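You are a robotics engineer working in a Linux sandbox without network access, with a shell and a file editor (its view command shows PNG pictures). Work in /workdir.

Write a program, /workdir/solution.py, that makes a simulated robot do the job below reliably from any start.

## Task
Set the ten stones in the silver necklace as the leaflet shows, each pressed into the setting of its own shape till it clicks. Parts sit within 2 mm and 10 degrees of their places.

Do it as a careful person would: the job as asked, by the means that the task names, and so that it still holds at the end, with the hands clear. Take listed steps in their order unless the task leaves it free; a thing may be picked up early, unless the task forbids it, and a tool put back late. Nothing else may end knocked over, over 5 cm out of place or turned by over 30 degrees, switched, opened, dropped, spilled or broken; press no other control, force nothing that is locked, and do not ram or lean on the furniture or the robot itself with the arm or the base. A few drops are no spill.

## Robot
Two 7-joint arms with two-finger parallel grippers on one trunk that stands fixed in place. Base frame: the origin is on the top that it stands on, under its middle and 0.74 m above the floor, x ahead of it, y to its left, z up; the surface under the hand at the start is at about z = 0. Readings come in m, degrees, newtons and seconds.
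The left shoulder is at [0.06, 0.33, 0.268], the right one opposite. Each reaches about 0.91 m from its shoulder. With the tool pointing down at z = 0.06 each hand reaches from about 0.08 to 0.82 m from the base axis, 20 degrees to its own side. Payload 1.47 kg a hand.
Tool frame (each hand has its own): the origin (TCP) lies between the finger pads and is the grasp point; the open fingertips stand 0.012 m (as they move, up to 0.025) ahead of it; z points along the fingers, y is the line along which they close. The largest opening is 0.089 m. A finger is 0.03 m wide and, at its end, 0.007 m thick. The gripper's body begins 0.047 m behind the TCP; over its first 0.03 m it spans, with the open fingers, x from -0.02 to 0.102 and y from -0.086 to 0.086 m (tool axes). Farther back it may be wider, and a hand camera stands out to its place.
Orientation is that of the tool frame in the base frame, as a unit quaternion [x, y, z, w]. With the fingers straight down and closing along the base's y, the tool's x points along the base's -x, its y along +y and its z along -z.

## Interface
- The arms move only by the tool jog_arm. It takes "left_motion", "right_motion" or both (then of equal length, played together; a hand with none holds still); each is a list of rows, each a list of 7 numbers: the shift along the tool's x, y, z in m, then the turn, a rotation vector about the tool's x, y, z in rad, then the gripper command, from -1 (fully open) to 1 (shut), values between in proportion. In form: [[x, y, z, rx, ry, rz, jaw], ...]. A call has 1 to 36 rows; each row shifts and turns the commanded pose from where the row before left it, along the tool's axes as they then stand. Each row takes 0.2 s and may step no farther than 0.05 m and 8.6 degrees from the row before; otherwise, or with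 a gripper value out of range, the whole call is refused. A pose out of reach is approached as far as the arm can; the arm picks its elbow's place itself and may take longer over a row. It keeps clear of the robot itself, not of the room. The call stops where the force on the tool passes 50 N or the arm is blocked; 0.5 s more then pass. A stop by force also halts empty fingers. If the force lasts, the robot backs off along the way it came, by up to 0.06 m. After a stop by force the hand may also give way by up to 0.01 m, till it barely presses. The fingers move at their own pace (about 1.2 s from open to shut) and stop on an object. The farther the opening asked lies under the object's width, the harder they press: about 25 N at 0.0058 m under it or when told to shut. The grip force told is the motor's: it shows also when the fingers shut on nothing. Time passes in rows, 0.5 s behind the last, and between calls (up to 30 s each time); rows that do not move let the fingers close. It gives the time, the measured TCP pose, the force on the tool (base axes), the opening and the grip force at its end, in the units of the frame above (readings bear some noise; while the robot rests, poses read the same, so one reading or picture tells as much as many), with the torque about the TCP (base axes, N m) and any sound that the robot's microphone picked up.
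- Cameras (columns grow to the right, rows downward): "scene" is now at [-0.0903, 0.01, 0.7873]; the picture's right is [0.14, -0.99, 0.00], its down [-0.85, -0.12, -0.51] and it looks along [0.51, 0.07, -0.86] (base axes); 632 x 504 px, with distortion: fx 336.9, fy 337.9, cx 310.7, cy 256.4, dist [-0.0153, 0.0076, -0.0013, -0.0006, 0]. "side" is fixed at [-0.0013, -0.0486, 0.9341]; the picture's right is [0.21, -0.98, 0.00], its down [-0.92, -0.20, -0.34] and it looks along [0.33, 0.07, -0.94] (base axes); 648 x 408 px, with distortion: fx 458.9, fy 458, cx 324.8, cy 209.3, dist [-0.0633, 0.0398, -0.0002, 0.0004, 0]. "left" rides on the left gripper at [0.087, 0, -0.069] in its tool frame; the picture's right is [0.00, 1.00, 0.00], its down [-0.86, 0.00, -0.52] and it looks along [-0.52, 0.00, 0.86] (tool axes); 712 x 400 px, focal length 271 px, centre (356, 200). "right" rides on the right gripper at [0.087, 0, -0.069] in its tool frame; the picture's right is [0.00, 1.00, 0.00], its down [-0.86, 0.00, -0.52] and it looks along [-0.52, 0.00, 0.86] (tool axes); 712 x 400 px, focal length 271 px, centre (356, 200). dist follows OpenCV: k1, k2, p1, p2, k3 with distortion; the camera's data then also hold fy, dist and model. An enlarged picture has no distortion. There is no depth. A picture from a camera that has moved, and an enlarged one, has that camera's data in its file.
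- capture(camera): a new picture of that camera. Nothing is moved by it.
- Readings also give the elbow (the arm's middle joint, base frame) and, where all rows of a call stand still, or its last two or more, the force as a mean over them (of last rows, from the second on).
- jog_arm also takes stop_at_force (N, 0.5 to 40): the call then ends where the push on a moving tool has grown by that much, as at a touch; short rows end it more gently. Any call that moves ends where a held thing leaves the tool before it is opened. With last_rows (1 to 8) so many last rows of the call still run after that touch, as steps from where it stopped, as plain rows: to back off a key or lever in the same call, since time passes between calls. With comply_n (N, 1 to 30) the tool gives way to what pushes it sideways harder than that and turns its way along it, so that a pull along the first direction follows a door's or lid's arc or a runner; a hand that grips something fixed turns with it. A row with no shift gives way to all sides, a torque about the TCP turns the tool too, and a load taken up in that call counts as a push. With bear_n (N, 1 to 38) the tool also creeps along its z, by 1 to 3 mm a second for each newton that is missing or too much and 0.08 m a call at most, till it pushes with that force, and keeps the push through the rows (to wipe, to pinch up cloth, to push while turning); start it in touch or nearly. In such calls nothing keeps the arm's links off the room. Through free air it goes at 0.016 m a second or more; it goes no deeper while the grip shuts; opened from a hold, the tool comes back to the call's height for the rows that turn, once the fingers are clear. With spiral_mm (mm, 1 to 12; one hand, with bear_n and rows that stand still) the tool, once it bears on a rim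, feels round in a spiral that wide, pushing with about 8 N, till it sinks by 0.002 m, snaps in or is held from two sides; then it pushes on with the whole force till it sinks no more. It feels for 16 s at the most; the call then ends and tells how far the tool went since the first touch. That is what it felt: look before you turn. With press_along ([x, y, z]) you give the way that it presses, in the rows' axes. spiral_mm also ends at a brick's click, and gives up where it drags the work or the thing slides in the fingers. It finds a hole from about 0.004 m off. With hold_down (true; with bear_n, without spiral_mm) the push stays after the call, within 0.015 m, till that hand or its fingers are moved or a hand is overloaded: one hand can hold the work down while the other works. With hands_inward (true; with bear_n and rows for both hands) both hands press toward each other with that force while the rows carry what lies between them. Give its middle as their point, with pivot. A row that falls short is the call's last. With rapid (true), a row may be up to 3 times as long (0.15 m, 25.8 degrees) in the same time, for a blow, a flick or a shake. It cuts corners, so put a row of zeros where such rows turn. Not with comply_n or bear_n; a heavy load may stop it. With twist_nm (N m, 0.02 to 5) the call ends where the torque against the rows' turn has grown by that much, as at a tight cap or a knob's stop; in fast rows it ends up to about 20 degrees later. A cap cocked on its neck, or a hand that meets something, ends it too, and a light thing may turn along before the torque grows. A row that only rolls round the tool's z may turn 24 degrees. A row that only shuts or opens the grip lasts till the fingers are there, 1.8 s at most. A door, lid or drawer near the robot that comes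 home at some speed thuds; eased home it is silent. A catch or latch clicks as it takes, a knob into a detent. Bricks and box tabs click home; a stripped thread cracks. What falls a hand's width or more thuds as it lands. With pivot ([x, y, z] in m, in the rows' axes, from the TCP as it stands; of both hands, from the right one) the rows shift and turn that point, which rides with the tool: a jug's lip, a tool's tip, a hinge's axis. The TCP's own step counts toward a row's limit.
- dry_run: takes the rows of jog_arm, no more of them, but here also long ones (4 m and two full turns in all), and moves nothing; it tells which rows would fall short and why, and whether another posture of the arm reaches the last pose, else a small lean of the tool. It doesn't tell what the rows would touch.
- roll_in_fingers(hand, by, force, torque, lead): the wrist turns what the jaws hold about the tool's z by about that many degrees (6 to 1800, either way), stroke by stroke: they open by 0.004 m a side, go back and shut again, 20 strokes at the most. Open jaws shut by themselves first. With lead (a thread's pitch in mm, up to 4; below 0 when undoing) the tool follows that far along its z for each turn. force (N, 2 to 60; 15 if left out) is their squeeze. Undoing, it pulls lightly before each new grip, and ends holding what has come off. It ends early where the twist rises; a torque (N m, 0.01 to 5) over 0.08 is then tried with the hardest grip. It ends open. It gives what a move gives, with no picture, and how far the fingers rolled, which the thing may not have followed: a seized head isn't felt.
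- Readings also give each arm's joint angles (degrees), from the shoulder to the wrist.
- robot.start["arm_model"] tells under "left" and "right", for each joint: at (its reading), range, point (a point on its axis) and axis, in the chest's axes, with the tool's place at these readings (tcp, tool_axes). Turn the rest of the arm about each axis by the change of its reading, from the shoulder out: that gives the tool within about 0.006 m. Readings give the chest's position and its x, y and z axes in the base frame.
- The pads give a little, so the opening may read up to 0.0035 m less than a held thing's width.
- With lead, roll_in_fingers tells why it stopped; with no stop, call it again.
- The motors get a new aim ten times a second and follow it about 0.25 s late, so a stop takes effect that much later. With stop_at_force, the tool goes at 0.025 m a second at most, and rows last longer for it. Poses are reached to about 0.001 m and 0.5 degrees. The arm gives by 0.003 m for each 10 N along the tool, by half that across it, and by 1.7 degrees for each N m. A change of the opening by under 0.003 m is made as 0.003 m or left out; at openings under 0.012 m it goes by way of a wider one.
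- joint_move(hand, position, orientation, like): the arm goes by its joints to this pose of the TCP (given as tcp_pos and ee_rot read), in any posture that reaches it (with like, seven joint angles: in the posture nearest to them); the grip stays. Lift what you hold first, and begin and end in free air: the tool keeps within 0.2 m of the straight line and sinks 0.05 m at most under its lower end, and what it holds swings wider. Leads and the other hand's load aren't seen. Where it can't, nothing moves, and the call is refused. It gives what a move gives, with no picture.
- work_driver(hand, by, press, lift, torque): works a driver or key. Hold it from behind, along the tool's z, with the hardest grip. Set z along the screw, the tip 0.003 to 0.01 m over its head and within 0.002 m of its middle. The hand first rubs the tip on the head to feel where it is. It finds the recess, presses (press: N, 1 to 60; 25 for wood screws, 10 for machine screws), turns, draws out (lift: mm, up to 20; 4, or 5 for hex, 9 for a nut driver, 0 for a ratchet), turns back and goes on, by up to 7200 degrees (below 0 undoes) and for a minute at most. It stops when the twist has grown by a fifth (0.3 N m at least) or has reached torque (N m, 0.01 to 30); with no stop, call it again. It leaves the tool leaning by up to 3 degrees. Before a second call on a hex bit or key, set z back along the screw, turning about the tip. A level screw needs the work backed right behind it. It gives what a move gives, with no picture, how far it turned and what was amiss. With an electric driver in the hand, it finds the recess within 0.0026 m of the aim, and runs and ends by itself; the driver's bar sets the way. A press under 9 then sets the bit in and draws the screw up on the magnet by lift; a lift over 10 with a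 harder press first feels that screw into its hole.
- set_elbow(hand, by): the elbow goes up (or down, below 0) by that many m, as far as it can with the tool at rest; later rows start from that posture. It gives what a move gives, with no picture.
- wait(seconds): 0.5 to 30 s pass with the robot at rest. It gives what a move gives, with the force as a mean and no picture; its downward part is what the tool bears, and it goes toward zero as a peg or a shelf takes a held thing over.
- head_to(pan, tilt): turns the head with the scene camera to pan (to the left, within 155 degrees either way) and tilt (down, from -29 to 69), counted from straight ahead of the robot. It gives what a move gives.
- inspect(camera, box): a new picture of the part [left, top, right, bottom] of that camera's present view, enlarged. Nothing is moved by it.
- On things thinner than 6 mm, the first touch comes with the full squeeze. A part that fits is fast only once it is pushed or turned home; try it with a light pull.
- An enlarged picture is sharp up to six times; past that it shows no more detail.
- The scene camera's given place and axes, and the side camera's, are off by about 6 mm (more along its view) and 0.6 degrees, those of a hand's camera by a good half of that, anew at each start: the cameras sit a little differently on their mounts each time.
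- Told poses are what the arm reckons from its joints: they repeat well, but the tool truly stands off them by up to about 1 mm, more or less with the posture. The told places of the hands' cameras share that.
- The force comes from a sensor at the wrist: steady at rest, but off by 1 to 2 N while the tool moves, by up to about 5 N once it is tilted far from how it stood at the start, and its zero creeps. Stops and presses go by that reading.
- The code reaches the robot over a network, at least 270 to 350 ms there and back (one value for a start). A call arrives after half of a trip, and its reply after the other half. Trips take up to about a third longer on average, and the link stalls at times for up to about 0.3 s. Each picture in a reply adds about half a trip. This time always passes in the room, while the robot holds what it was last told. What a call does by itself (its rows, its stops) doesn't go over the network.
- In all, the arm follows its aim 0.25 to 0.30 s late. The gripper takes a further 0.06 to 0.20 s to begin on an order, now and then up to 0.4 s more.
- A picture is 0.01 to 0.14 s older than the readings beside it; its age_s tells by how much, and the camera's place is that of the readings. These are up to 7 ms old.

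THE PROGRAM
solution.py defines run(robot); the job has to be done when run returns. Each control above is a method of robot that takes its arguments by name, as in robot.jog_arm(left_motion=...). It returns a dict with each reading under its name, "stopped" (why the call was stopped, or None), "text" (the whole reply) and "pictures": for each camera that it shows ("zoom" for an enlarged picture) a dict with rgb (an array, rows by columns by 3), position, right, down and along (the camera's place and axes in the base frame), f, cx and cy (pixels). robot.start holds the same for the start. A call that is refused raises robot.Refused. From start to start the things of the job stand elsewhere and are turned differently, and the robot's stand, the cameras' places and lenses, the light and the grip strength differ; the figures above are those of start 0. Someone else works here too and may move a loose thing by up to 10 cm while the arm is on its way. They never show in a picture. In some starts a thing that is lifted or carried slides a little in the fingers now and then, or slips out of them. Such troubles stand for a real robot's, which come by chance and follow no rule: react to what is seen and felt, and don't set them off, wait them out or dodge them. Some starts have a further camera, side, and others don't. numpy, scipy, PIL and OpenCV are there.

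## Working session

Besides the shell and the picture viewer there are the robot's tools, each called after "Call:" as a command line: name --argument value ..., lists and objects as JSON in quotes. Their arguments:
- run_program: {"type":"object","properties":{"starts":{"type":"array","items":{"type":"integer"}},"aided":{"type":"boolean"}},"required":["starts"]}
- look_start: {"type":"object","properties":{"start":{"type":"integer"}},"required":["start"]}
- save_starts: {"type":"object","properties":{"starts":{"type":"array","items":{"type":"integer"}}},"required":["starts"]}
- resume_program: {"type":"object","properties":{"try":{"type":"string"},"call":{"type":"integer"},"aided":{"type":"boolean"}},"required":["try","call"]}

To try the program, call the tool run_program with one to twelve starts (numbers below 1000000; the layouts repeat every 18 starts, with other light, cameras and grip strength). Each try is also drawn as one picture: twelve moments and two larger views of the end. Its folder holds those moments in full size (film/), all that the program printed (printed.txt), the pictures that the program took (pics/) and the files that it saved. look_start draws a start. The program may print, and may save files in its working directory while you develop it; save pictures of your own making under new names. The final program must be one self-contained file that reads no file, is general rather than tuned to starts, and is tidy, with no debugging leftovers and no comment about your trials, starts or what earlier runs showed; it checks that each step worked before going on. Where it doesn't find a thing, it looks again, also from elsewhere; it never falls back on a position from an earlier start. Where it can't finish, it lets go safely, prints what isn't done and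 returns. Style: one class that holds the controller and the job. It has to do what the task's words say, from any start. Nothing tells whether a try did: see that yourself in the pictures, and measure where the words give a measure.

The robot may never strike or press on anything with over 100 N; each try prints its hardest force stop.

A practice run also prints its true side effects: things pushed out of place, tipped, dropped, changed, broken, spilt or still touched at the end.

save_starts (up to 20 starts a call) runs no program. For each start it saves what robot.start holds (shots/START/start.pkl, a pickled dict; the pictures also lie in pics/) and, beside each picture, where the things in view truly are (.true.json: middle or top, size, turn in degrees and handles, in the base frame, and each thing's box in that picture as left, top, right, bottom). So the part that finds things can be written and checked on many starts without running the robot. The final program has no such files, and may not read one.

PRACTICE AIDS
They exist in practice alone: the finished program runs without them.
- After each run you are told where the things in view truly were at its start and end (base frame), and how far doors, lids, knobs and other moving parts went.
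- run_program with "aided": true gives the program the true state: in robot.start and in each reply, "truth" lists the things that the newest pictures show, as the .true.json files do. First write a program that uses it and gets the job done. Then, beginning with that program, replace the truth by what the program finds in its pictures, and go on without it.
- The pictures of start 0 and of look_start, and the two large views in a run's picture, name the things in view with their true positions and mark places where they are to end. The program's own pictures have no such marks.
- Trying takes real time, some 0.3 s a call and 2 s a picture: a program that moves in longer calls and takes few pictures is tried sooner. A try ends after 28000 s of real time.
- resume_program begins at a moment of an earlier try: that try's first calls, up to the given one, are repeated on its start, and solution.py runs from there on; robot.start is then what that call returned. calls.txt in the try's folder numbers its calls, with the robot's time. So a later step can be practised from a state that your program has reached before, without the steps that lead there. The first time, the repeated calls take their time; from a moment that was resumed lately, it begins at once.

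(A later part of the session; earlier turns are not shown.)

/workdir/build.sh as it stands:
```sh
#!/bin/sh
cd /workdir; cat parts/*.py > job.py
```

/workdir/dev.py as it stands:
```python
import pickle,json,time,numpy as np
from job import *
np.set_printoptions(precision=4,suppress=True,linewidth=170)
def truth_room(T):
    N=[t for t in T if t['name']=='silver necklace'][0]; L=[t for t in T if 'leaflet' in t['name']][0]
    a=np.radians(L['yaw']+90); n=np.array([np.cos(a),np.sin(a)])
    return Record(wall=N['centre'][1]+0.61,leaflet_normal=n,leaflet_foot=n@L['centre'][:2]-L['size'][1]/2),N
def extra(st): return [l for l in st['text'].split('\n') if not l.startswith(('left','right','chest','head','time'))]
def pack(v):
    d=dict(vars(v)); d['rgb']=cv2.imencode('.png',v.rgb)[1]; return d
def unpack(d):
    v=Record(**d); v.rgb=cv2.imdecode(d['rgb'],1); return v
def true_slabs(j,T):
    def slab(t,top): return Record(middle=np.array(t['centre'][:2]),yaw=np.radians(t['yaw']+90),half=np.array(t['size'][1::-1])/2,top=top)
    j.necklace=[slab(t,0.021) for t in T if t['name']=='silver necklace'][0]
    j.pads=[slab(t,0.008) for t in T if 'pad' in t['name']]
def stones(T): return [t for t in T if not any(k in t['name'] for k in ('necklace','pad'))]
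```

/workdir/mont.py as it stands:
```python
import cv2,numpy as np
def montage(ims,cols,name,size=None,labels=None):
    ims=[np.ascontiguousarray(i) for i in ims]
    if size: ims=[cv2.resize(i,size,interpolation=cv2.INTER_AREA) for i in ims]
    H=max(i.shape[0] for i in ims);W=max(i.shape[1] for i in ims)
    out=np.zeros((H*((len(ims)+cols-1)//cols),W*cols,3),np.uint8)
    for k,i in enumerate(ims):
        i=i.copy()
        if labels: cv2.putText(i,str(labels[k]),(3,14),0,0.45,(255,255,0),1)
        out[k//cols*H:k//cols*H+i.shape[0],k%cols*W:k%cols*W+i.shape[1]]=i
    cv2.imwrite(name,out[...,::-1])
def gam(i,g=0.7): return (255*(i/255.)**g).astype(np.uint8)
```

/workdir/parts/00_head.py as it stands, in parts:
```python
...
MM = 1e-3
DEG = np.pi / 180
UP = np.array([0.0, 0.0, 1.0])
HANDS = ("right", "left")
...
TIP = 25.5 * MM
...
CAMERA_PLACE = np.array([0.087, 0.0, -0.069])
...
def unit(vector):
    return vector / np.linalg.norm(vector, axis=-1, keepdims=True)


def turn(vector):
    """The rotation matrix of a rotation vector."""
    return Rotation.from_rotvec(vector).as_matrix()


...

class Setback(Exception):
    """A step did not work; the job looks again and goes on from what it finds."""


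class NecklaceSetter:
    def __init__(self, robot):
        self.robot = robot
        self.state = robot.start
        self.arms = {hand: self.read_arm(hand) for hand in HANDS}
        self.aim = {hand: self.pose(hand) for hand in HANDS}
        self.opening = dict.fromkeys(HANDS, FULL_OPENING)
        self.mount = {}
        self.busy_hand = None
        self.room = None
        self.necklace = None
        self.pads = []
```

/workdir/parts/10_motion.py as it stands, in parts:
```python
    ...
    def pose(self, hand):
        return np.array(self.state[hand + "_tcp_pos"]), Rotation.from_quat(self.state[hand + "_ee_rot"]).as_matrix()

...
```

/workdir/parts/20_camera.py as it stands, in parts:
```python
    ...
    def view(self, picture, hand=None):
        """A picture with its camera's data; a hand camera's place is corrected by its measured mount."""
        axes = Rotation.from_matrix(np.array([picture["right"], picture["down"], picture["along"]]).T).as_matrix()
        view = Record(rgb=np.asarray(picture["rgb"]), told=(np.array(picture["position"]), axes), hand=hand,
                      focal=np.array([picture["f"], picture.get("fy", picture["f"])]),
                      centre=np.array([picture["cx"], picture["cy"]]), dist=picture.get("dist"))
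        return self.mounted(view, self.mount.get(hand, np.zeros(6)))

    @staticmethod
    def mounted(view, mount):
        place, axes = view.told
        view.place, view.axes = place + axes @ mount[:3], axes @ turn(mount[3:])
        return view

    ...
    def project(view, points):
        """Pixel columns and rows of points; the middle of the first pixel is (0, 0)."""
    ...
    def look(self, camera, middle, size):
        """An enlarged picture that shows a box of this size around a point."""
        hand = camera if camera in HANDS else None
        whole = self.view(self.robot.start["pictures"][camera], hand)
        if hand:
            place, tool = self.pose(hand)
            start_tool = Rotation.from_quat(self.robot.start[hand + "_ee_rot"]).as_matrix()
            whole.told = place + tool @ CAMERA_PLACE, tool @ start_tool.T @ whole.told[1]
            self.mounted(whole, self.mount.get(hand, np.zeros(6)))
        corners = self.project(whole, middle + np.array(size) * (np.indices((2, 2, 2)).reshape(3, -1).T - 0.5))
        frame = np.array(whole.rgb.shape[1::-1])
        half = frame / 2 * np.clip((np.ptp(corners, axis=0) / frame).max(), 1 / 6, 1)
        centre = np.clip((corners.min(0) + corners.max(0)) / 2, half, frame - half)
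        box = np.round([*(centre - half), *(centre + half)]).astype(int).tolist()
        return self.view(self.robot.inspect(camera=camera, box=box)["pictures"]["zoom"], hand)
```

```bash
cd /workdir; cat runs/013_*/printed.txt | head; grep -h hover runs/013_*/out.txt | wc -l
python3 - <<'EOF'
import re
s=open('parts/00_head.py').read()
s=s.replace('''class Setback(Exception):''','''def oval(long, short):
    angles = np.linspace(0, 2 * np.pi, 48, endpoint=False)
    return np.c_[long * np.cos(angles), short * np.sin(angles)]


def hull(points):
    """The corners of the convex hull, anticlockwise."""
    return points[ConvexHull(points).vertices]


def spread(corners, count):
    """Evenly spaced points round a convex outline, and its outward normals there."""
    sides = np.roll(corners, -1, 0) - corners
    lengths = np.linalg.norm(sides, axis=1)
    ends = np.cumsum(lengths)
    along = (np.arange(count) + 0.5) * ends[-1] / count
    side = np.searchsorted(ends, along)
    points = corners[side] + sides[side] * (1 - (ends[side] - along) / lengths[side])[:, None]
    return points, unit(sides[side, ::-1] * [1, -1])


def kind_of_stone(name, outline, height, domed, turns, places):
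    """The outline lies in the stone's base; its x runs from the pendant to the clasp once it is set."""
    outline = hull(np.array(outline, float)) * MM
    return Record(name=name, outline=outline, height=height * MM, domed=domed, turns=turns,
                  places=[np.array([x, y, 0]) * MM for x, y in places])


# The stones in the leaflet's order, with the places of their settings on the necklace's board.
KINDS = [
    kind_of_stone("turquoise", oval(15.5, 11.5), 14, True, 2, [(-54.05, 0)]),
    kind_of_stone("amber", [*oval(9, 9), (18, 1.3), (18, -1.3)], 13, True, 1, [(-100.49, 0)]),
    kind_of_stone("amethyst", oval(11, 8), 12, True, 2, [(-43.17, 38.17), (-43.17, -38.17)]),
    kind_of_stone("jade", [(x * a, y * b) for x in (1, -1) for y in (1, -1) for a, b in ((8, 5.3), (5.3, 8))],
                  11, False, 4, [(-23.14, 64.77), (-23.14, -64.77)]),
    kind_of_stone("lapis", oval(9, 9)[4::8], 12, False, 6, [(4.15, 81.38), (4.15, -81.38)]),
    kind_of_stone("carnelian", oval(7, 7), 12, True, 48, [(35.3, 87.2), (35.3, -87.2)]),
]

# The necklace on its board: the collar lies between two ellipses, given by their middles and half axes.
BOARD_HALF = np.array([122.5, 125]) * MM
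COLLAR_EDGES = MM * np.array([[(36.0, 0), (67.05, 74.02)], [(31.46, 0), (106.36, 101.82)]])
COLLAR_TOP = 21 * MM
RIM_TOP = 24.8 * MM
PAD_HALF = np.array([87.5, 62.5]) * MM
PAD_TOP = 8 * MM


class Setback(Exception):''')
s=s.replace('''        self.pads = []
''','''        self.pads = []
        self.settings = [Record(kind=kind, place=place, filled=False, done=False)
                         for kind in KINDS for place in kind.places]
''')
open('parts/00_head.py','w').write(s)
EOF
cat > parts/30_necklace.py <<'EOF'
    # ---------------------------------------------------------------- the necklace

    def from_above(self, view, image, middle, reach, cell, height, fill=0):
        """An image redrawn on a level plane; rows run along x and columns along y. Also gives the cells' places."""
        steps = np.arange(-round(reach / cell), round(reach / cell) + 1) * cell
        grid = np.stack(np.meshgrid(middle[0] + steps, middle[1] + steps, [height], indexing="ij"), -1)[:, :, 0]
        pixels = self.project(view, grid).astype(np.float32)
        return cv2.remap(image.astype(np.float32), pixels, None, cv2.INTER_LINEAR, borderValue=(fill,) * 3), grid

    @staticmethod
    def best_match(image, grid, pattern, yaws, allowed=True):
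        """Where and how turned the image is highest on a pattern's +1 parts and lowest on its -1 parts."""
        cell = grid[1, 0, 0] - grid[0, 0, 0]
        steps = np.arange(-round(0.13 / cell), round(0.13 / cell) + 1) * cell
        points = np.stack(np.meshgrid(steps, steps, indexing="ij"), -1)
        found = []
        for yaw in yaws:
            signs = pattern(points @ turn(yaw * UP)[:2, :2])
            weights = (signs > 0) / np.sum(signs > 0) - (signs < 0) / np.sum(signs < 0)
            score = np.where(allowed, cv2.filter2D(image, -1, weights, borderType=cv2.BORDER_CONSTANT), -np.inf)
            at = np.unravel_index(score.argmax(), score.shape)
            found.append((score[at], grid[at][:2], yaw))
        return max(found, key=lambda match: match[0])

    @staticmethod
    def collar_pattern(points):
        inner, outer = (np.linalg.norm((points - middle) / half, axis=-1) for middle, half in COLLAR_EDGES)
        collar = (inner > 1) & (outer < 1) & (points[..., 0] < 0.04)
        for kind in KINDS:
            for place in kind.places:
                collar &= np.linalg.norm((points - place[:2]) / np.abs(kind.outline).max(0), axis=-1) > 1.1
        board = ((inner < 1) | (outer > 1)) & (inner > 0.7) & (outer < 1.2) & (points[..., 0] < 0.04)
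        return 1 * collar - 1 * board

    def match_necklace(self, view, middle, reach, cell, yaws):
        """The necklace as a bright collar on a dark board, to within about one cell."""
        grey, grid = self.from_above(view, view.rgb.mean(2), middle, reach + 0.13, cell, COLLAR_TOP, np.nan)
        level = np.nan_to_num(np.clip(np.log((grey + 5) / np.nanmean(grey + 5)), -0.6, 0.4))
        allowed = np.abs(grid[..., :2] - middle[:2]).max(-1) <= reach
        score, middle, yaw = self.best_match(level, grid, self.collar_pattern, yaws, allowed)
        if score < 0.25:
            raise Setback("the necklace is not in view")
        return Record(middle=middle, yaw=yaw, half=BOARD_HALF, top=COLLAR_TOP, rise=0.0)

    @staticmethod
    def placed(slab, points):
        return points @ turn(slab.yaw * UP).T + [*slab.middle, slab.rise]

    @staticmethod
    def moved(slab, change):
        return Record(**{**vars(slab), "middle": slab.middle + change[:2], "rise": slab.rise + change[2],
                         "yaw": slab.yaw + change[3]})

    def behind_gripper(self, view, points):
        """Which points the fingers, or what they hold, hide from a hand's camera."""
        if view.hand is None:
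            return np.zeros(len(points), bool)
        place, tool = view.grip
        camera, ends = (view.place - place) @ tool, (points - place) @ tool
        line = camera + np.linspace(0.3, 1, 40)[:, None, None] * (ends - camera)
        x, y, z = np.moveaxis(line, -1, 0)
        width = view.opening / 2 + 0.009 + np.clip(0.6 * (0.018 - z), 0, 0.06)
        return ((np.abs(x) < 0.02) & (np.abs(y) < width) & (z < TIP + 0.006)).any(0)

    def find_edges(self, view, image, points, outward, reach, least):
        """Near each point of an outline, the place where the image rises most steeply outward."""
        pixels = self.project(view, points)
        along = self.project(view, points + 0.1 * MM * np.cross(UP, outward)) - pixels
        across = self.project(view, points + 0.1 * MM * outward) - pixels
        normals = unit(along[:, ::-1] * [1, -1])
        normals *= np.sign((normals * across).sum(1, keepdims=True))
        span = max(3, reach * np.median(np.linalg.norm(along, axis=1)) / (0.1 * MM))
        steps = np.arange(-span, span, 0.25)
        lines = pixels[:, None] + steps[:, None] * normals[:, None]
        slope = gaussian_filter1d(map_coordinates(image, lines.T[::-1], order=1).T, 4, axis=1, order=1) * 4
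        best = slope.argmax(1)
        found = ((lines > 0) & (lines < np.array(image.shape[::-1]) - 1)).all((1, 2))
        found &= (slope.max(1) > least) & (best > 1) & (best < len(steps) - 2) & ~self.behind_gripper(view, points)
        return found, (pixels + steps[best, None] * normals)[found], normals[found]

    def necklace_edges(self, view, necklace, reach):
        """The collar's edges and the empty settings' mouths: model points, pixels and normals."""
        camera = (view.place - [*necklace.middle, 0]) @ turn(necklace.yaw * UP)
        points, outward = [], []
        for (middle, half), sign in zip(COLLAR_EDGES, (1, -1)):
            edge, normals = spread(oval(*half), 140)
            angles = np.arctan2(*(edge / half).T[::-1])
            keep = (np.abs(angles) > 88 * DEG) & (np.abs(angles) < 174 * DEG)
            points += [np.c_[half * np.c_[np.cos(angles), np.sin(angles)] + middle, np.full(140, COLLAR_TOP)][keep]]
            outward += [np.c_[sign * normals, np.zeros(140)][keep]]
        for setting in self.settings:
            if not setting.filled:
                edge, normals = (np.c_[part, np.zeros(24)] for part in spread(setting.kind.outline, 24))
                sight = setting.place + edge + RIM_TOP * UP - camera
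                facing = (sight * normals).sum(1, keepdims=True) / -sight[:, 2:]
                lip = np.where(facing > 0, 0.3 * MM * normals - 1.34 * MM * UP, 0.9 * MM * normals)
                keep = np.abs(facing[:, 0]) > 0.45
                points += [(setting.place + edge + RIM_TOP * UP + lip)[keep]]
                outward += [normals[keep]]
        points, outward = np.vstack(points), np.vstack(outward) @ turn(necklace.yaw * UP).T
        brightness = np.log(cv2.GaussianBlur(view.rgb.mean(2), (0, 0), 0.7) + 40)
        found, pixels, normals = self.find_edges(view, brightness, self.placed(necklace, points), outward, reach, 0.04)
        return points[found], pixels, normals

    def edge_misses(self, view, slab, edges):
        points, pixels, normals = edges
        return ((self.project(view, self.placed(slab, points)) - pixels) * normals).sum(1)

    def fit_slab(self, view, slab, find, reaches, doubt):
        """Shifts and turns a slab till its edges lie on those in the picture. Also gives the edges that agree."""
        change = np.zeros(4)
        for reach in reaches:
            edges = find(view, self.moved(slab, change), reach)
            change = least_squares(
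                lambda guess: np.r_[self.edge_misses(view, self.moved(slab, guess), edges), guess / doubt],
                change, loss="soft_l1", f_scale=0.5, x_scale=doubt, max_nfev=20).x
        slab = self.moved(slab, change)
        agree = np.abs(self.edge_misses(view, slab, edges)) < 1.5
        return slab, tuple(part[agree] for part in edges)

    def fit_necklace(self, view, reach):
        """The necklace as a hand's camera sees it, searched for this far from where it was last."""
        yaws = self.necklace.yaw + np.linspace(-1, 1, 2 * int(reach / 0.004) + 1) * min(4 * reach, 0.7)
        rough = self.match_necklace(view, self.necklace.middle, reach, 1.5 * MM, yaws)
        necklace, edges = self.fit_slab(view, rough, self.necklace_edges, np.array([3, 2, 1, 0.6]) * MM,
                                        np.array([5 * MM, 5 * MM, 3 * MM, 3 * DEG]))
        if len(edges[0]) < 40:
            raise Setback("the necklace's edges are not clear")
        return necklace, edges

    def solve_mount(self, views):
        """How a hand's camera truly sits on its mount, and the necklace's place, from several views of it."""
        fits = [self.fit_necklace(view, 0.03) for view in views]
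        first = self.moved(fits[0][0], [0, 0, -fits[0][0].rise, 0])
        doubt = np.r_[[4 * MM] * 3, [0.4 * DEG] * 3, 0.02, 0.02, 0.3 * MM, 0.1,
                      [0.15 * MM, 0.15 * MM, 0.15 * MM, 0.05 * DEG] * len(views)]

        def misses(guess):
            return np.concatenate([guess / doubt] + [
                0.3 * self.edge_misses(self.mounted(view, guess[:6]), self.moved(first, guess[6:10] + slack), edges)
                for view, (_, edges), slack in zip(views, fits, guess[10:].reshape(-1, 4))])
        solved = least_squares(misses, np.zeros(len(doubt)), x_scale=doubt, max_nfev=20)
        self.last = solved
        return solved.x[:6], self.moved(first, solved.x[6:10])

EOF
python3 - <<'EOF'
s=open('/workdir/parts/20_camera.py').read()
s=s.replace('''        return self.mounted(view, self.mount.get(hand, np.zeros(6)))

    @static''','''        if hand:
            view.grip, view.opening = self.pose(hand), self.state[hand + "_width"]
        return self.mounted(view, self.mount.get(hand, np.zeros(6)))

    @static''')
open('/workdir/parts/20_camera.py','w').write(s)
s=open('/workdir/dev.py').read()
s=s.replace("v=Record(**d); v.rgb=cv2.imdecode(d['rgb'],1); return v","""v=Record(**d); v.rgb=cv2.imdecode(d['rgb'],1)
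    if v.hand and not hasattr(v,'grip'):
        a=np.radians(31.08); CR=np.array([[0,1,0],[-np.cos(a),0,-np.sin(a)],[-np.sin(a),0,np.cos(a)]]).T
        tool=v.told[1]@CR.T; v.grip=(v.told[0]-tool@CAMERA_PLACE,tool); v.opening=0.03
    return v""").replace("top=top)","top=top,rise=0.0)")
s+='''
import glob
class Dummy:
    start=pickle.load(open('/workdir/shots/0/start.pkl','rb'))
def datasets():
    for f in sorted(glob.glob('/workdir/runs/01[23]_*/data.pkl')):
        yield int(f.split('start')[1].split('/')[0]),pickle.load(open(f,'rb'))
'''
open('/workdir/dev.py','w').write(s)
EOF
./build.sh; cat > t_cal.py <<'EOF'
from dev import *
out={}
for n,D in datasets():
    j=NecklaceSetter(Dummy); N=np.array([t for t in D['truth'] if t['name']=='silver necklace'][0]['centre'][:2])
    t0=time.time()
    v=unpack(D['start']); nk=j.match_necklace(v,np.array([0.35,0.0]),0.3,4*MM,np.arange(-180,180,5)*DEG)
    print(n,'scene',((nk.middle-N)/MM).round(1),round(nk.yaw/DEG,1),round(time.time()-t0,1))
    for h in HANDS:
        j.necklace=nk; t0=time.time()
        V=[unpack(v) for v in D['calib'][h]]
        m,k=j.solve_mount(V); out[n,h]=m
        x=j.last.x
        print('   ',h,(m[:3]/MM).round(1),(m[3:]/DEG).round(2),'neck',((k.middle-N)/MM).round(2),round(k.rise/MM,2),round(k.yaw/DEG,2),'res %.2f'%(np.median(np.abs(j.last.fun[26:]))/0.3),len(j.last.fun),'slack %.2f'%(np.abs(x[10:].reshape(-1,4)[:,:3]).max()/MM),round(time.time()-t0,1))
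pickle.dump(out,open('mounts.pkl','wb'))
EOF
python3 t_cal.py
```

```text
7
16 scene [ 6. -8.] 0.0 0.3
    right [-2.2 -2.6 -0.6] [-0.03  0.02  0.21] neck [-1.07 -0.1 ] 0.0 -0.11 res 0.28 635 slack 0.03 1.1
    left [-2.3 -0.9 -0.4] [-0.22 -0.43 -0.11] neck [0.44 1.08] 0.0 0.24 res 0.38 625 slack 0.04 1.0
19 scene [-8.  6.] 0.0 0.3
    right [ 0.9  3.6 -9. ] [-0.06 -0.27 -0.17] neck [-0.54  0.23] -0.05 0.11 res 0.28 631 slack 0.04 1.0
    left [1.5 2.9 1.7] [ 0.1  -0.13 -0.05] neck [-0.02 -0.2 ] 0.0 -0.29 res 0.41 579 slack 0.04 1.0
20 scene [2. 8.] 0.0 0.3
    right [2.2 2.3 4. ] [ 0.11 -0.09 -0.1 ] neck [-1.62 -0.24] 0.01 0.12 res 0.63 576 slack 0.03 1.0
    left [ 0.7 -0.9  1.7] [-0.15 -0.4  -0.08] neck [-0.85  0.3 ] 0.01 0.05 res 0.59 578 slack 0.05 1.1
21 scene [-14.   4.] 0.0 0.3
    right [ 1.2  1.2 -1.5] [0.15 0.35 0.06] neck [-1.03  0.21] -0.01 0.28 res 0.60 594 slack 0.04 1.1
    left [ 3.7 -3.7 -4.4] [ 0.48  0.06 -0.07] neck [-0.27  1.06] -0.01 -0.14 res 0.62 575 slack 0.03 1.0
22 scene [12. -2.] 0.0 0.3
    right [-1.6  2.1 -0.3] [-0.07  0.42  0.05] neck [ 0.87 -0.19] -0.01 0.2 res 0.24 592 slack 0.04 1.0
    left [-3.7  2.6 -7.4] [ 0.12 -0.36 -0.01] neck [ 1.45 -0.93] -0.04 -0.16 res 0.36 621 slack 0.06 1.1
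23 scene [2. 0.] 0.0 0.3
    right [-1.8  0.4  5.8] [ 0.08 -0.15 -0.23] neck [-0.3   0.06] 0.03 0.19 res 0.36 621 slack 0.03 1.1
    left [-1.1 -0.4 -4.8] [-0.04  0.13  0.27] neck [-0.53  0.58] -0.02 -0.36 res 0.66 622 slack 0.04 1.1
26 scene [ 6. -8.] 0.0 0.3
    right [-1.  -0.4  7.7] [-0.11  0.24  0.02] neck [ 0.5 -0.1] 0.04 -0.03 res 0.30 587 slack 0.06 1.1
    left [ 1.4  3.  -1.4] [0.1  0.19 0.24] neck [ 0.48 -0.33] -0.02 -0.51 res 0.54 656 slack 0.06 1.1
27 scene [-8.  2.] 0.0 0.3
    right [ 0.4 -0.8  8.5] [0.17 0.17 0.28] neck [-0.98 -0.19] 0.04 0.27 res 0.42 573 slack 0.05 1.1
    left [ 2.4  2.5 -2.7] [-0.09 -0.19  0.13] neck [-0.72  0.07] -0.02 -0.05 res 0.32 619 slack 0.04 1.1
28 scene [-6. -2.] 0.0 0.3
    right [ 1.9  1.4 -0.3] [ 0.19  0.21 -0.07] neck [0.22 1.13] -0.01 0.27 res 0.64 592 slack 0.04 1.1
    left [2.5 4.3 0.9] [-0.13 -0.02 -0.18] neck [0.45 0.48] -0.01 -0.25 res 0.39 589 slack 0.06 1.1
31 scene [-6.  4.] 0.0 0.3
    right [ 1.5  1.7 -5.3] [-0.04  0.29  0.4 ] neck [ 0.25 -0.01] -0.03 0.03 res 0.42 605 slack 0.03 1.0
    left [-1.7  2.6 -1. ] [ 0.19 -0.25 -0.07] neck [ 0.2 -0.7] -0.01 0.04 res 0.43 595 slack 0.09 0.9
32 scene [8. 6.] 0.0 0.2
    right [ 1.1  3.5 -9.4] [-0.09  0.15 -0.09] neck [ 0.74 -0.71] -0.06 0.1 res 0.22 622 slack 0.03 1.0
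    left [2.9 2.3 3.8] [-0.24  0.11  0.11] neck [ 0.17 -0.31] 0.01 -0.08 res 0.35 586 slack 0.05 1.0
33 scene [0. 2.] 0.0 0.3
    right [ 0.5  1.5 -3.5] [0.08 0.36 0.24] neck [0.52 0.99] -0.02 -0.1 res 0.45 601 slack 0.09 1.0
    left [-3.9  0.9  1. ] [ 0.11 -0.25 -0.23] neck [-0.55  0.1 ] 0.0 0.09 res 0.27 596 slack 0.04 1.0
35 scene [-16.   0.] 0.0 0.2
    right [-2.8  0.   0.5] [ 0.14 -0.11 -0.17] neck [-0.55  1.54] 0.0 0.26 res 0.25 635 slack 0.03 0.9
    left [1.8 0.8 2.2] [ 0.04 -0.17 -0.25] neck [-0.29  0.85] 0.01 -0.03 res 0.26 549 slack 0.03 0.9
```

```bash
cd /workdir; cat > t_cal2.py <<'EOF'
from dev import *
from mont import *
M=pickle.load(open('mounts.pkl','rb')); ims=[]
for n,D in datasets():
    if n not in (20,28,32): continue
    j=NecklaceSetter(Dummy); N=[t for t in D['truth'] if t['name']=='silver necklace'][0]; true_slabs(j,D['truth'])
    h='right'
    for v in D['calib'][h][:3]:
        v=j.mounted(unpack(v),M[n,h]); k,e=j.fit_necklace(v,0.01); r=j.edge_misses(v,k,e)
        print(n,v.focal,v.dist,((k.middle-N['centre'][:2])/MM).round(2),round(k.rise/MM,2),'mean %.2f sd %.2f'%(r.mean(),r.std()),len(r))
        im=gam(v.rgb).copy()
        for p,nn,x in zip(e[1],e[2],r):
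            cv2.line(im,tuple((p*16).astype(int).tolist()),tuple(((p+nn*x*15)*16).astype(int).tolist()),(255,0,0),1,cv2.LINE_AA,4)
        ims.append(im)
montage(ims[:6],3,'v/a.png',size=(620,350))
EOF
python3 t_cal2.py
```

```text
20 [270.9 270.9] None [-1.54 -0.44] 0.35 mean 0.49 sd 0.37 119
20 [318.8 318.8] None [-1.56 -0.29] -0.1 mean 0.62 sd 0.37 138
20 [317.8 317.8] None [-1.65 -0.27] 0.19 mean 0.58 sd 0.45 143
28 [270.9 270.9] None [0.44 1.02] -0.11 mean 0.59 sd 0.39 127
28 [320.6 320.6] None [0.33 1.1 ] 0.17 mean 0.60 sd 0.40 139
28 [317.3 317.3] None [0.34 1.14] 0.08 mean 0.50 sd 0.48 149
32 [270.9 270.9] None [ 0.82 -0.63] 0.14 mean 0.09 sd 0.19 137
32 [320.5 320.5] None [ 0.77 -0.77] -0.07 mean 0.04 sd 0.35 139
32 [319.9 319.9] None [ 0.59 -0.72] -0.21 mean 0.02 sd 0.40 144
```

View /workdir/v/a.png

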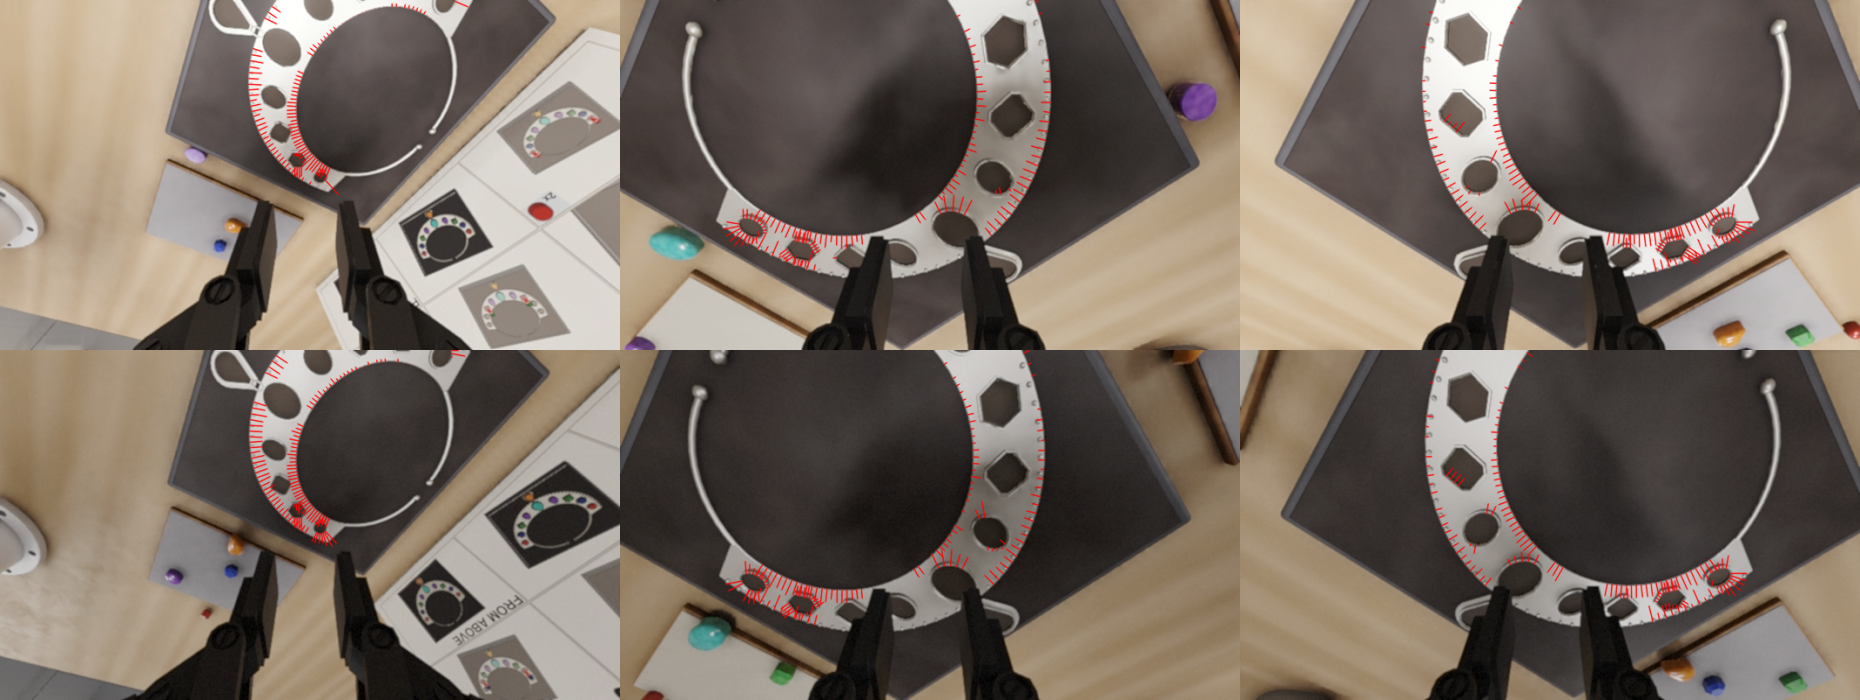

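```bash
cd /workdir; python3 - <<'EOF'
s=open('parts/30_necklace.py').read()
s=s.replace('''        brightness = np.log(cv2.GaussianBlur(view.rgb.mean(2), (0, 0), 0.7) + 40)
''','''        light = (view.rgb.mean(2) / 255) ** 2
        brightness = light / (cv2.GaussianBlur(light, (0, 0), 25) + 0.005)
''').replace("outward, reach, 0.04)","outward, reach, 0.08)")
open('parts/30_necklace.py','w').write(s)
EOF
./build.sh; python3 t_cal2.py; python3 t_cal.py | grep -v scene | cut -c1-120 | awk 'NR%3==0'
cat > t_col.py <<'EOF'
from dev import *
from mont import *
M=pickle.load(open('mounts.pkl','rb'))
def chroma(rgb):
    l=np.log(rgb.astype(np.float32)+6); return np.stack([l[...,0]-l[...,1],l[...,2]-l[...,1]],-1)
cols={'turquoise':(0,255,255),'amber':(255,200,0),'amethyst':(200,0,255),'jade':(0,255,0),'lapis':(60,60,255),'carnelian':(255,0,0)}
P=[np.zeros((600,700,3),np.uint8) for _ in range(3)]
def plot(im,c,col):
    c=c.reshape(-1,2); x=np.clip((c[:,0]+1.6)*190,0,699).astype(int); y=np.clip((1.6-c[:,1])*170,0,599).astype(int); im[y,x]=col
def white(j,v):
    g=np.mgrid[-0.1:0.05:0.003,-0.11:0.11:0.003].reshape(2,-1).T; g=g[j.collar_pattern(g)>0]
    u=j.project(v,j.placed(j.necklace,np.c_[g,np.full(len(g),0.021)])).round().astype(int)
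    ok=((u>=0)&(u<v.rgb.shape[1::-1])).all(1); px=v.rgb[u[ok,1],u[ok,0]]; px=px[px.mean(1)>np.median(px.mean(1))]
    return np.median(chroma(px),0),np.median(px,0)
for n,D in datasets():
    j=NecklaceSetter(Dummy); true_slabs(j,D['truth']); W={}
    for h in HANDS: W[h]=[white(j,j.mounted(unpack(v),M[n,h])) for v in D['calib'][h]]
    sv=unpack(D['scene'][0]); ws=white(j,sv)
    print(n,'scene',ws[0].round(2),ws[1],*[(h,np.mean([w[0] for w in W[h]],0).round(2),np.std([w[0] for w in W[h]],0).max().round(3)) for h in HANDS])
    for s in D['stones']:
        h=s['hand']; k=[k for k in cols if k in s['truth']['name']][0]; w=np.mean([w[0] for w in W[h]],0)
        for i,v in enumerate(s['views'][1:]):
            v=j.mounted(unpack(v),M[n,h]); c=np.array(s['truth']['centre']); u=j.project(v,c); sc=v.focal[0]/((c-v.place)@v.axes[:,2])
            C=chroma(cv2.GaussianBlur(v.rgb,(0,0),1.5))-w; Y,X=np.indices(C.shape[:2]); r=np.hypot(X-u[0],Y-u[1])/sc
            im=P[[0,1,1,2][i]]
            if k=='amber': plot(im,C[(r>0.022)&(r<0.025)][::20],(150,150,150))
            plot(im,C[r<0.0055][::40],cols[k])
for im in P:
    for a in (-1,0,1): im[:,int((a+1.6)*190)]=70; im[int((1.6-a)*170)]=70
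montage(P,3,'v/a.png',size=(620,530))
EOF
python3 t_col.py
```

```text
20 [270.9 270.9] None [-1.77 -0.19] 0.18 mean 0.03 sd 0.22 120
20 [318.8 318.8] None [-1.93  0.01] -0.36 mean 0.07 sd 0.41 139
20 [317.8 317.8] None [-2.02 -0.54] -0.1 mean -0.04 sd 0.56 142
28 [270.9 270.9] None [0.18 1.37] 0.3 mean -0.03 sd 0.23 127
28 [320.6 320.6] None [0.01 1.28] -0.08 mean -0.02 sd 0.47 141
28 [317.3 317.3] None [0.23 0.9 ] -0.01 mean -0.27 sd 0.59 148
32 [270.9 270.9] None [ 0.78 -0.61] 0.24 mean -0.14 sd 0.27 137
32 [320.5 320.5] None [ 0.77 -0.74] -0.07 mean -0.16 sd 0.44 130
32 [319.9 319.9] None [ 0.66 -0.81] -0.07 mean -0.32 sd 0.54 136
    right [ 1.   3.3 -8.9] [-0.13 -0.29 -0.18] neck [-0.48  0.03] -0.05 0.42 res 0.29 611 slack 0.04 2.0
    left [ 0.8 -1.3  1.6] [-0.26 -0.4  -0.12] neck [-0.92  0.23] 0.01 0.07 res 0.24 585 slack 0.05 1.9
    right [-1.4  2.  -0.3] [-0.1   0.36  0.04] neck [ 0.89 -0.31] -0.01 0.37 res 0.27 569 slack 0.06 2.1
    left [-1.  -0.6 -4.9] [-0.08  0.11  0.21] neck [-0.56  0.47] -0.02 -0.28 res 0.26 626 slack 0.03 2.1
    right [ 0.7 -1.   8.5] [0.14 0.08 0.31] neck [-0.99 -0.29] 0.04 0.36 res 0.27 559 slack 0.05 2.1
    left [2.5 4.  0.8] [-0.22 -0.01 -0.2 ] neck [0.39 0.46] -0.01 -0.21 res 0.24 576 slack 0.05 2.0
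    right [ 1.1  3.4 -9.3] [-0.11  0.14 -0.12] neck [ 0.78 -0.85] -0.05 0.34 res 0.28 588 slack 0.02 2.1
    left [-4.   0.8  1. ] [ 0.09 -0.2  -0.26] neck [-0.54  0.15] 0.0 0.1 res 0.25 560 slack 0.05 1.8
16 scene [-0.05  0.03] [168. 178. 184.] ('right', array([ 0.06, -0.05], dtype=float32), np.float32(0.011)) ('left', array([-0.01, -0.  ], dtype=float32), np.float32(0.008))
19 scene [ 0.04 -0.03] [153. 147. 143.] ('right', array([ 0.08, -0.04], dtype=float32), np.float32(0.014)) ('left', array([ 0.02, -0.  ], dtype=float32), np.float32(0.012))
20 scene [ 0.01 -0.01] [220. 217. 215.] ('right', array([ 0.02, -0.03], dtype=float32), np.float32(0.012)) ('left', array([ 0.04, -0.01], dtype=float32), np.float32(0.009))
21 scene [-0.01 -0.03] [189. 192. 186.] ('right', array([-0.11,  0.04], dtype=float32), np.float32(0.016)) ('left', array([0.04, 0.02], dtype=float32), np.float32(0.02))
22 scene [ 0.01 -0.03] [181. 179. 174.] ('right', array([ 0.  , -0.05], dtype=float32), np.float32(0.018)) ('left', array([-0.02, -0.02], dtype=float32), np.float32(0.016))
23 scene [ 0.04 -0.04] [186. 177. 171.] ('right', array([-0.02, -0.02], dtype=float32), np.float32(0.019)) ('left', array([ 0.04, -0.06], dtype=float32), np.float32(0.016))
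26 scene [ 0.02 -0.03] [228. 224. 217.] ('right', array([ 0.07, -0.08], dtype=float32), np.float32(0.016)) ('left', array([ 0.  , -0.03], dtype=float32), np.float32(0.012))
27 scene [-0.05 -0.02] [147. 154. 152.] ('right', array([ 0.07, -0.08], dtype=float32), np.float32(0.033)) ('left', array([ 0.06, -0.06], dtype=float32), np.float32(0.024))
28 scene [ 0.02 -0.02] [164. 162. 158.] ('right', array([ 0.03, -0.03], dtype=float32), np.float32(0.011)) ('left', array([ 0.04, -0.04], dtype=float32), np.float32(0.009))
31 scene [ 0.07 -0.08] [145. 135. 125.] ('right', array([ 0.04, -0.04], dtype=float32), np.float32(0.015)) ('left', array([ 0.04, -0.06], dtype=float32), np.float32(0.014))
32 scene [ 0.01 -0.02] [174. 171. 168.] ('right', array([ 0.05, -0.05], dtype=float32), np.float32(0.008)) ('left', array([ 0.02, -0.01], dtype=float32), np.float32(0.011))
33 scene [ 0.02 -0.04] [186. 183. 176.] ('right', array([ 0.06, -0.06], dtype=float32), np.float32(0.017)) ('left', array([ 0.04, -0.04], dtype=float32), np.float32(0.012))
35 scene [0.   0.02] [164. 164. 168.] ('right', array([-0.01,  0.  ], dtype=float32), np.float32(0.016)) ('left', array([-0.01,  0.01], dtype=float32), np.float32(0.005))
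```

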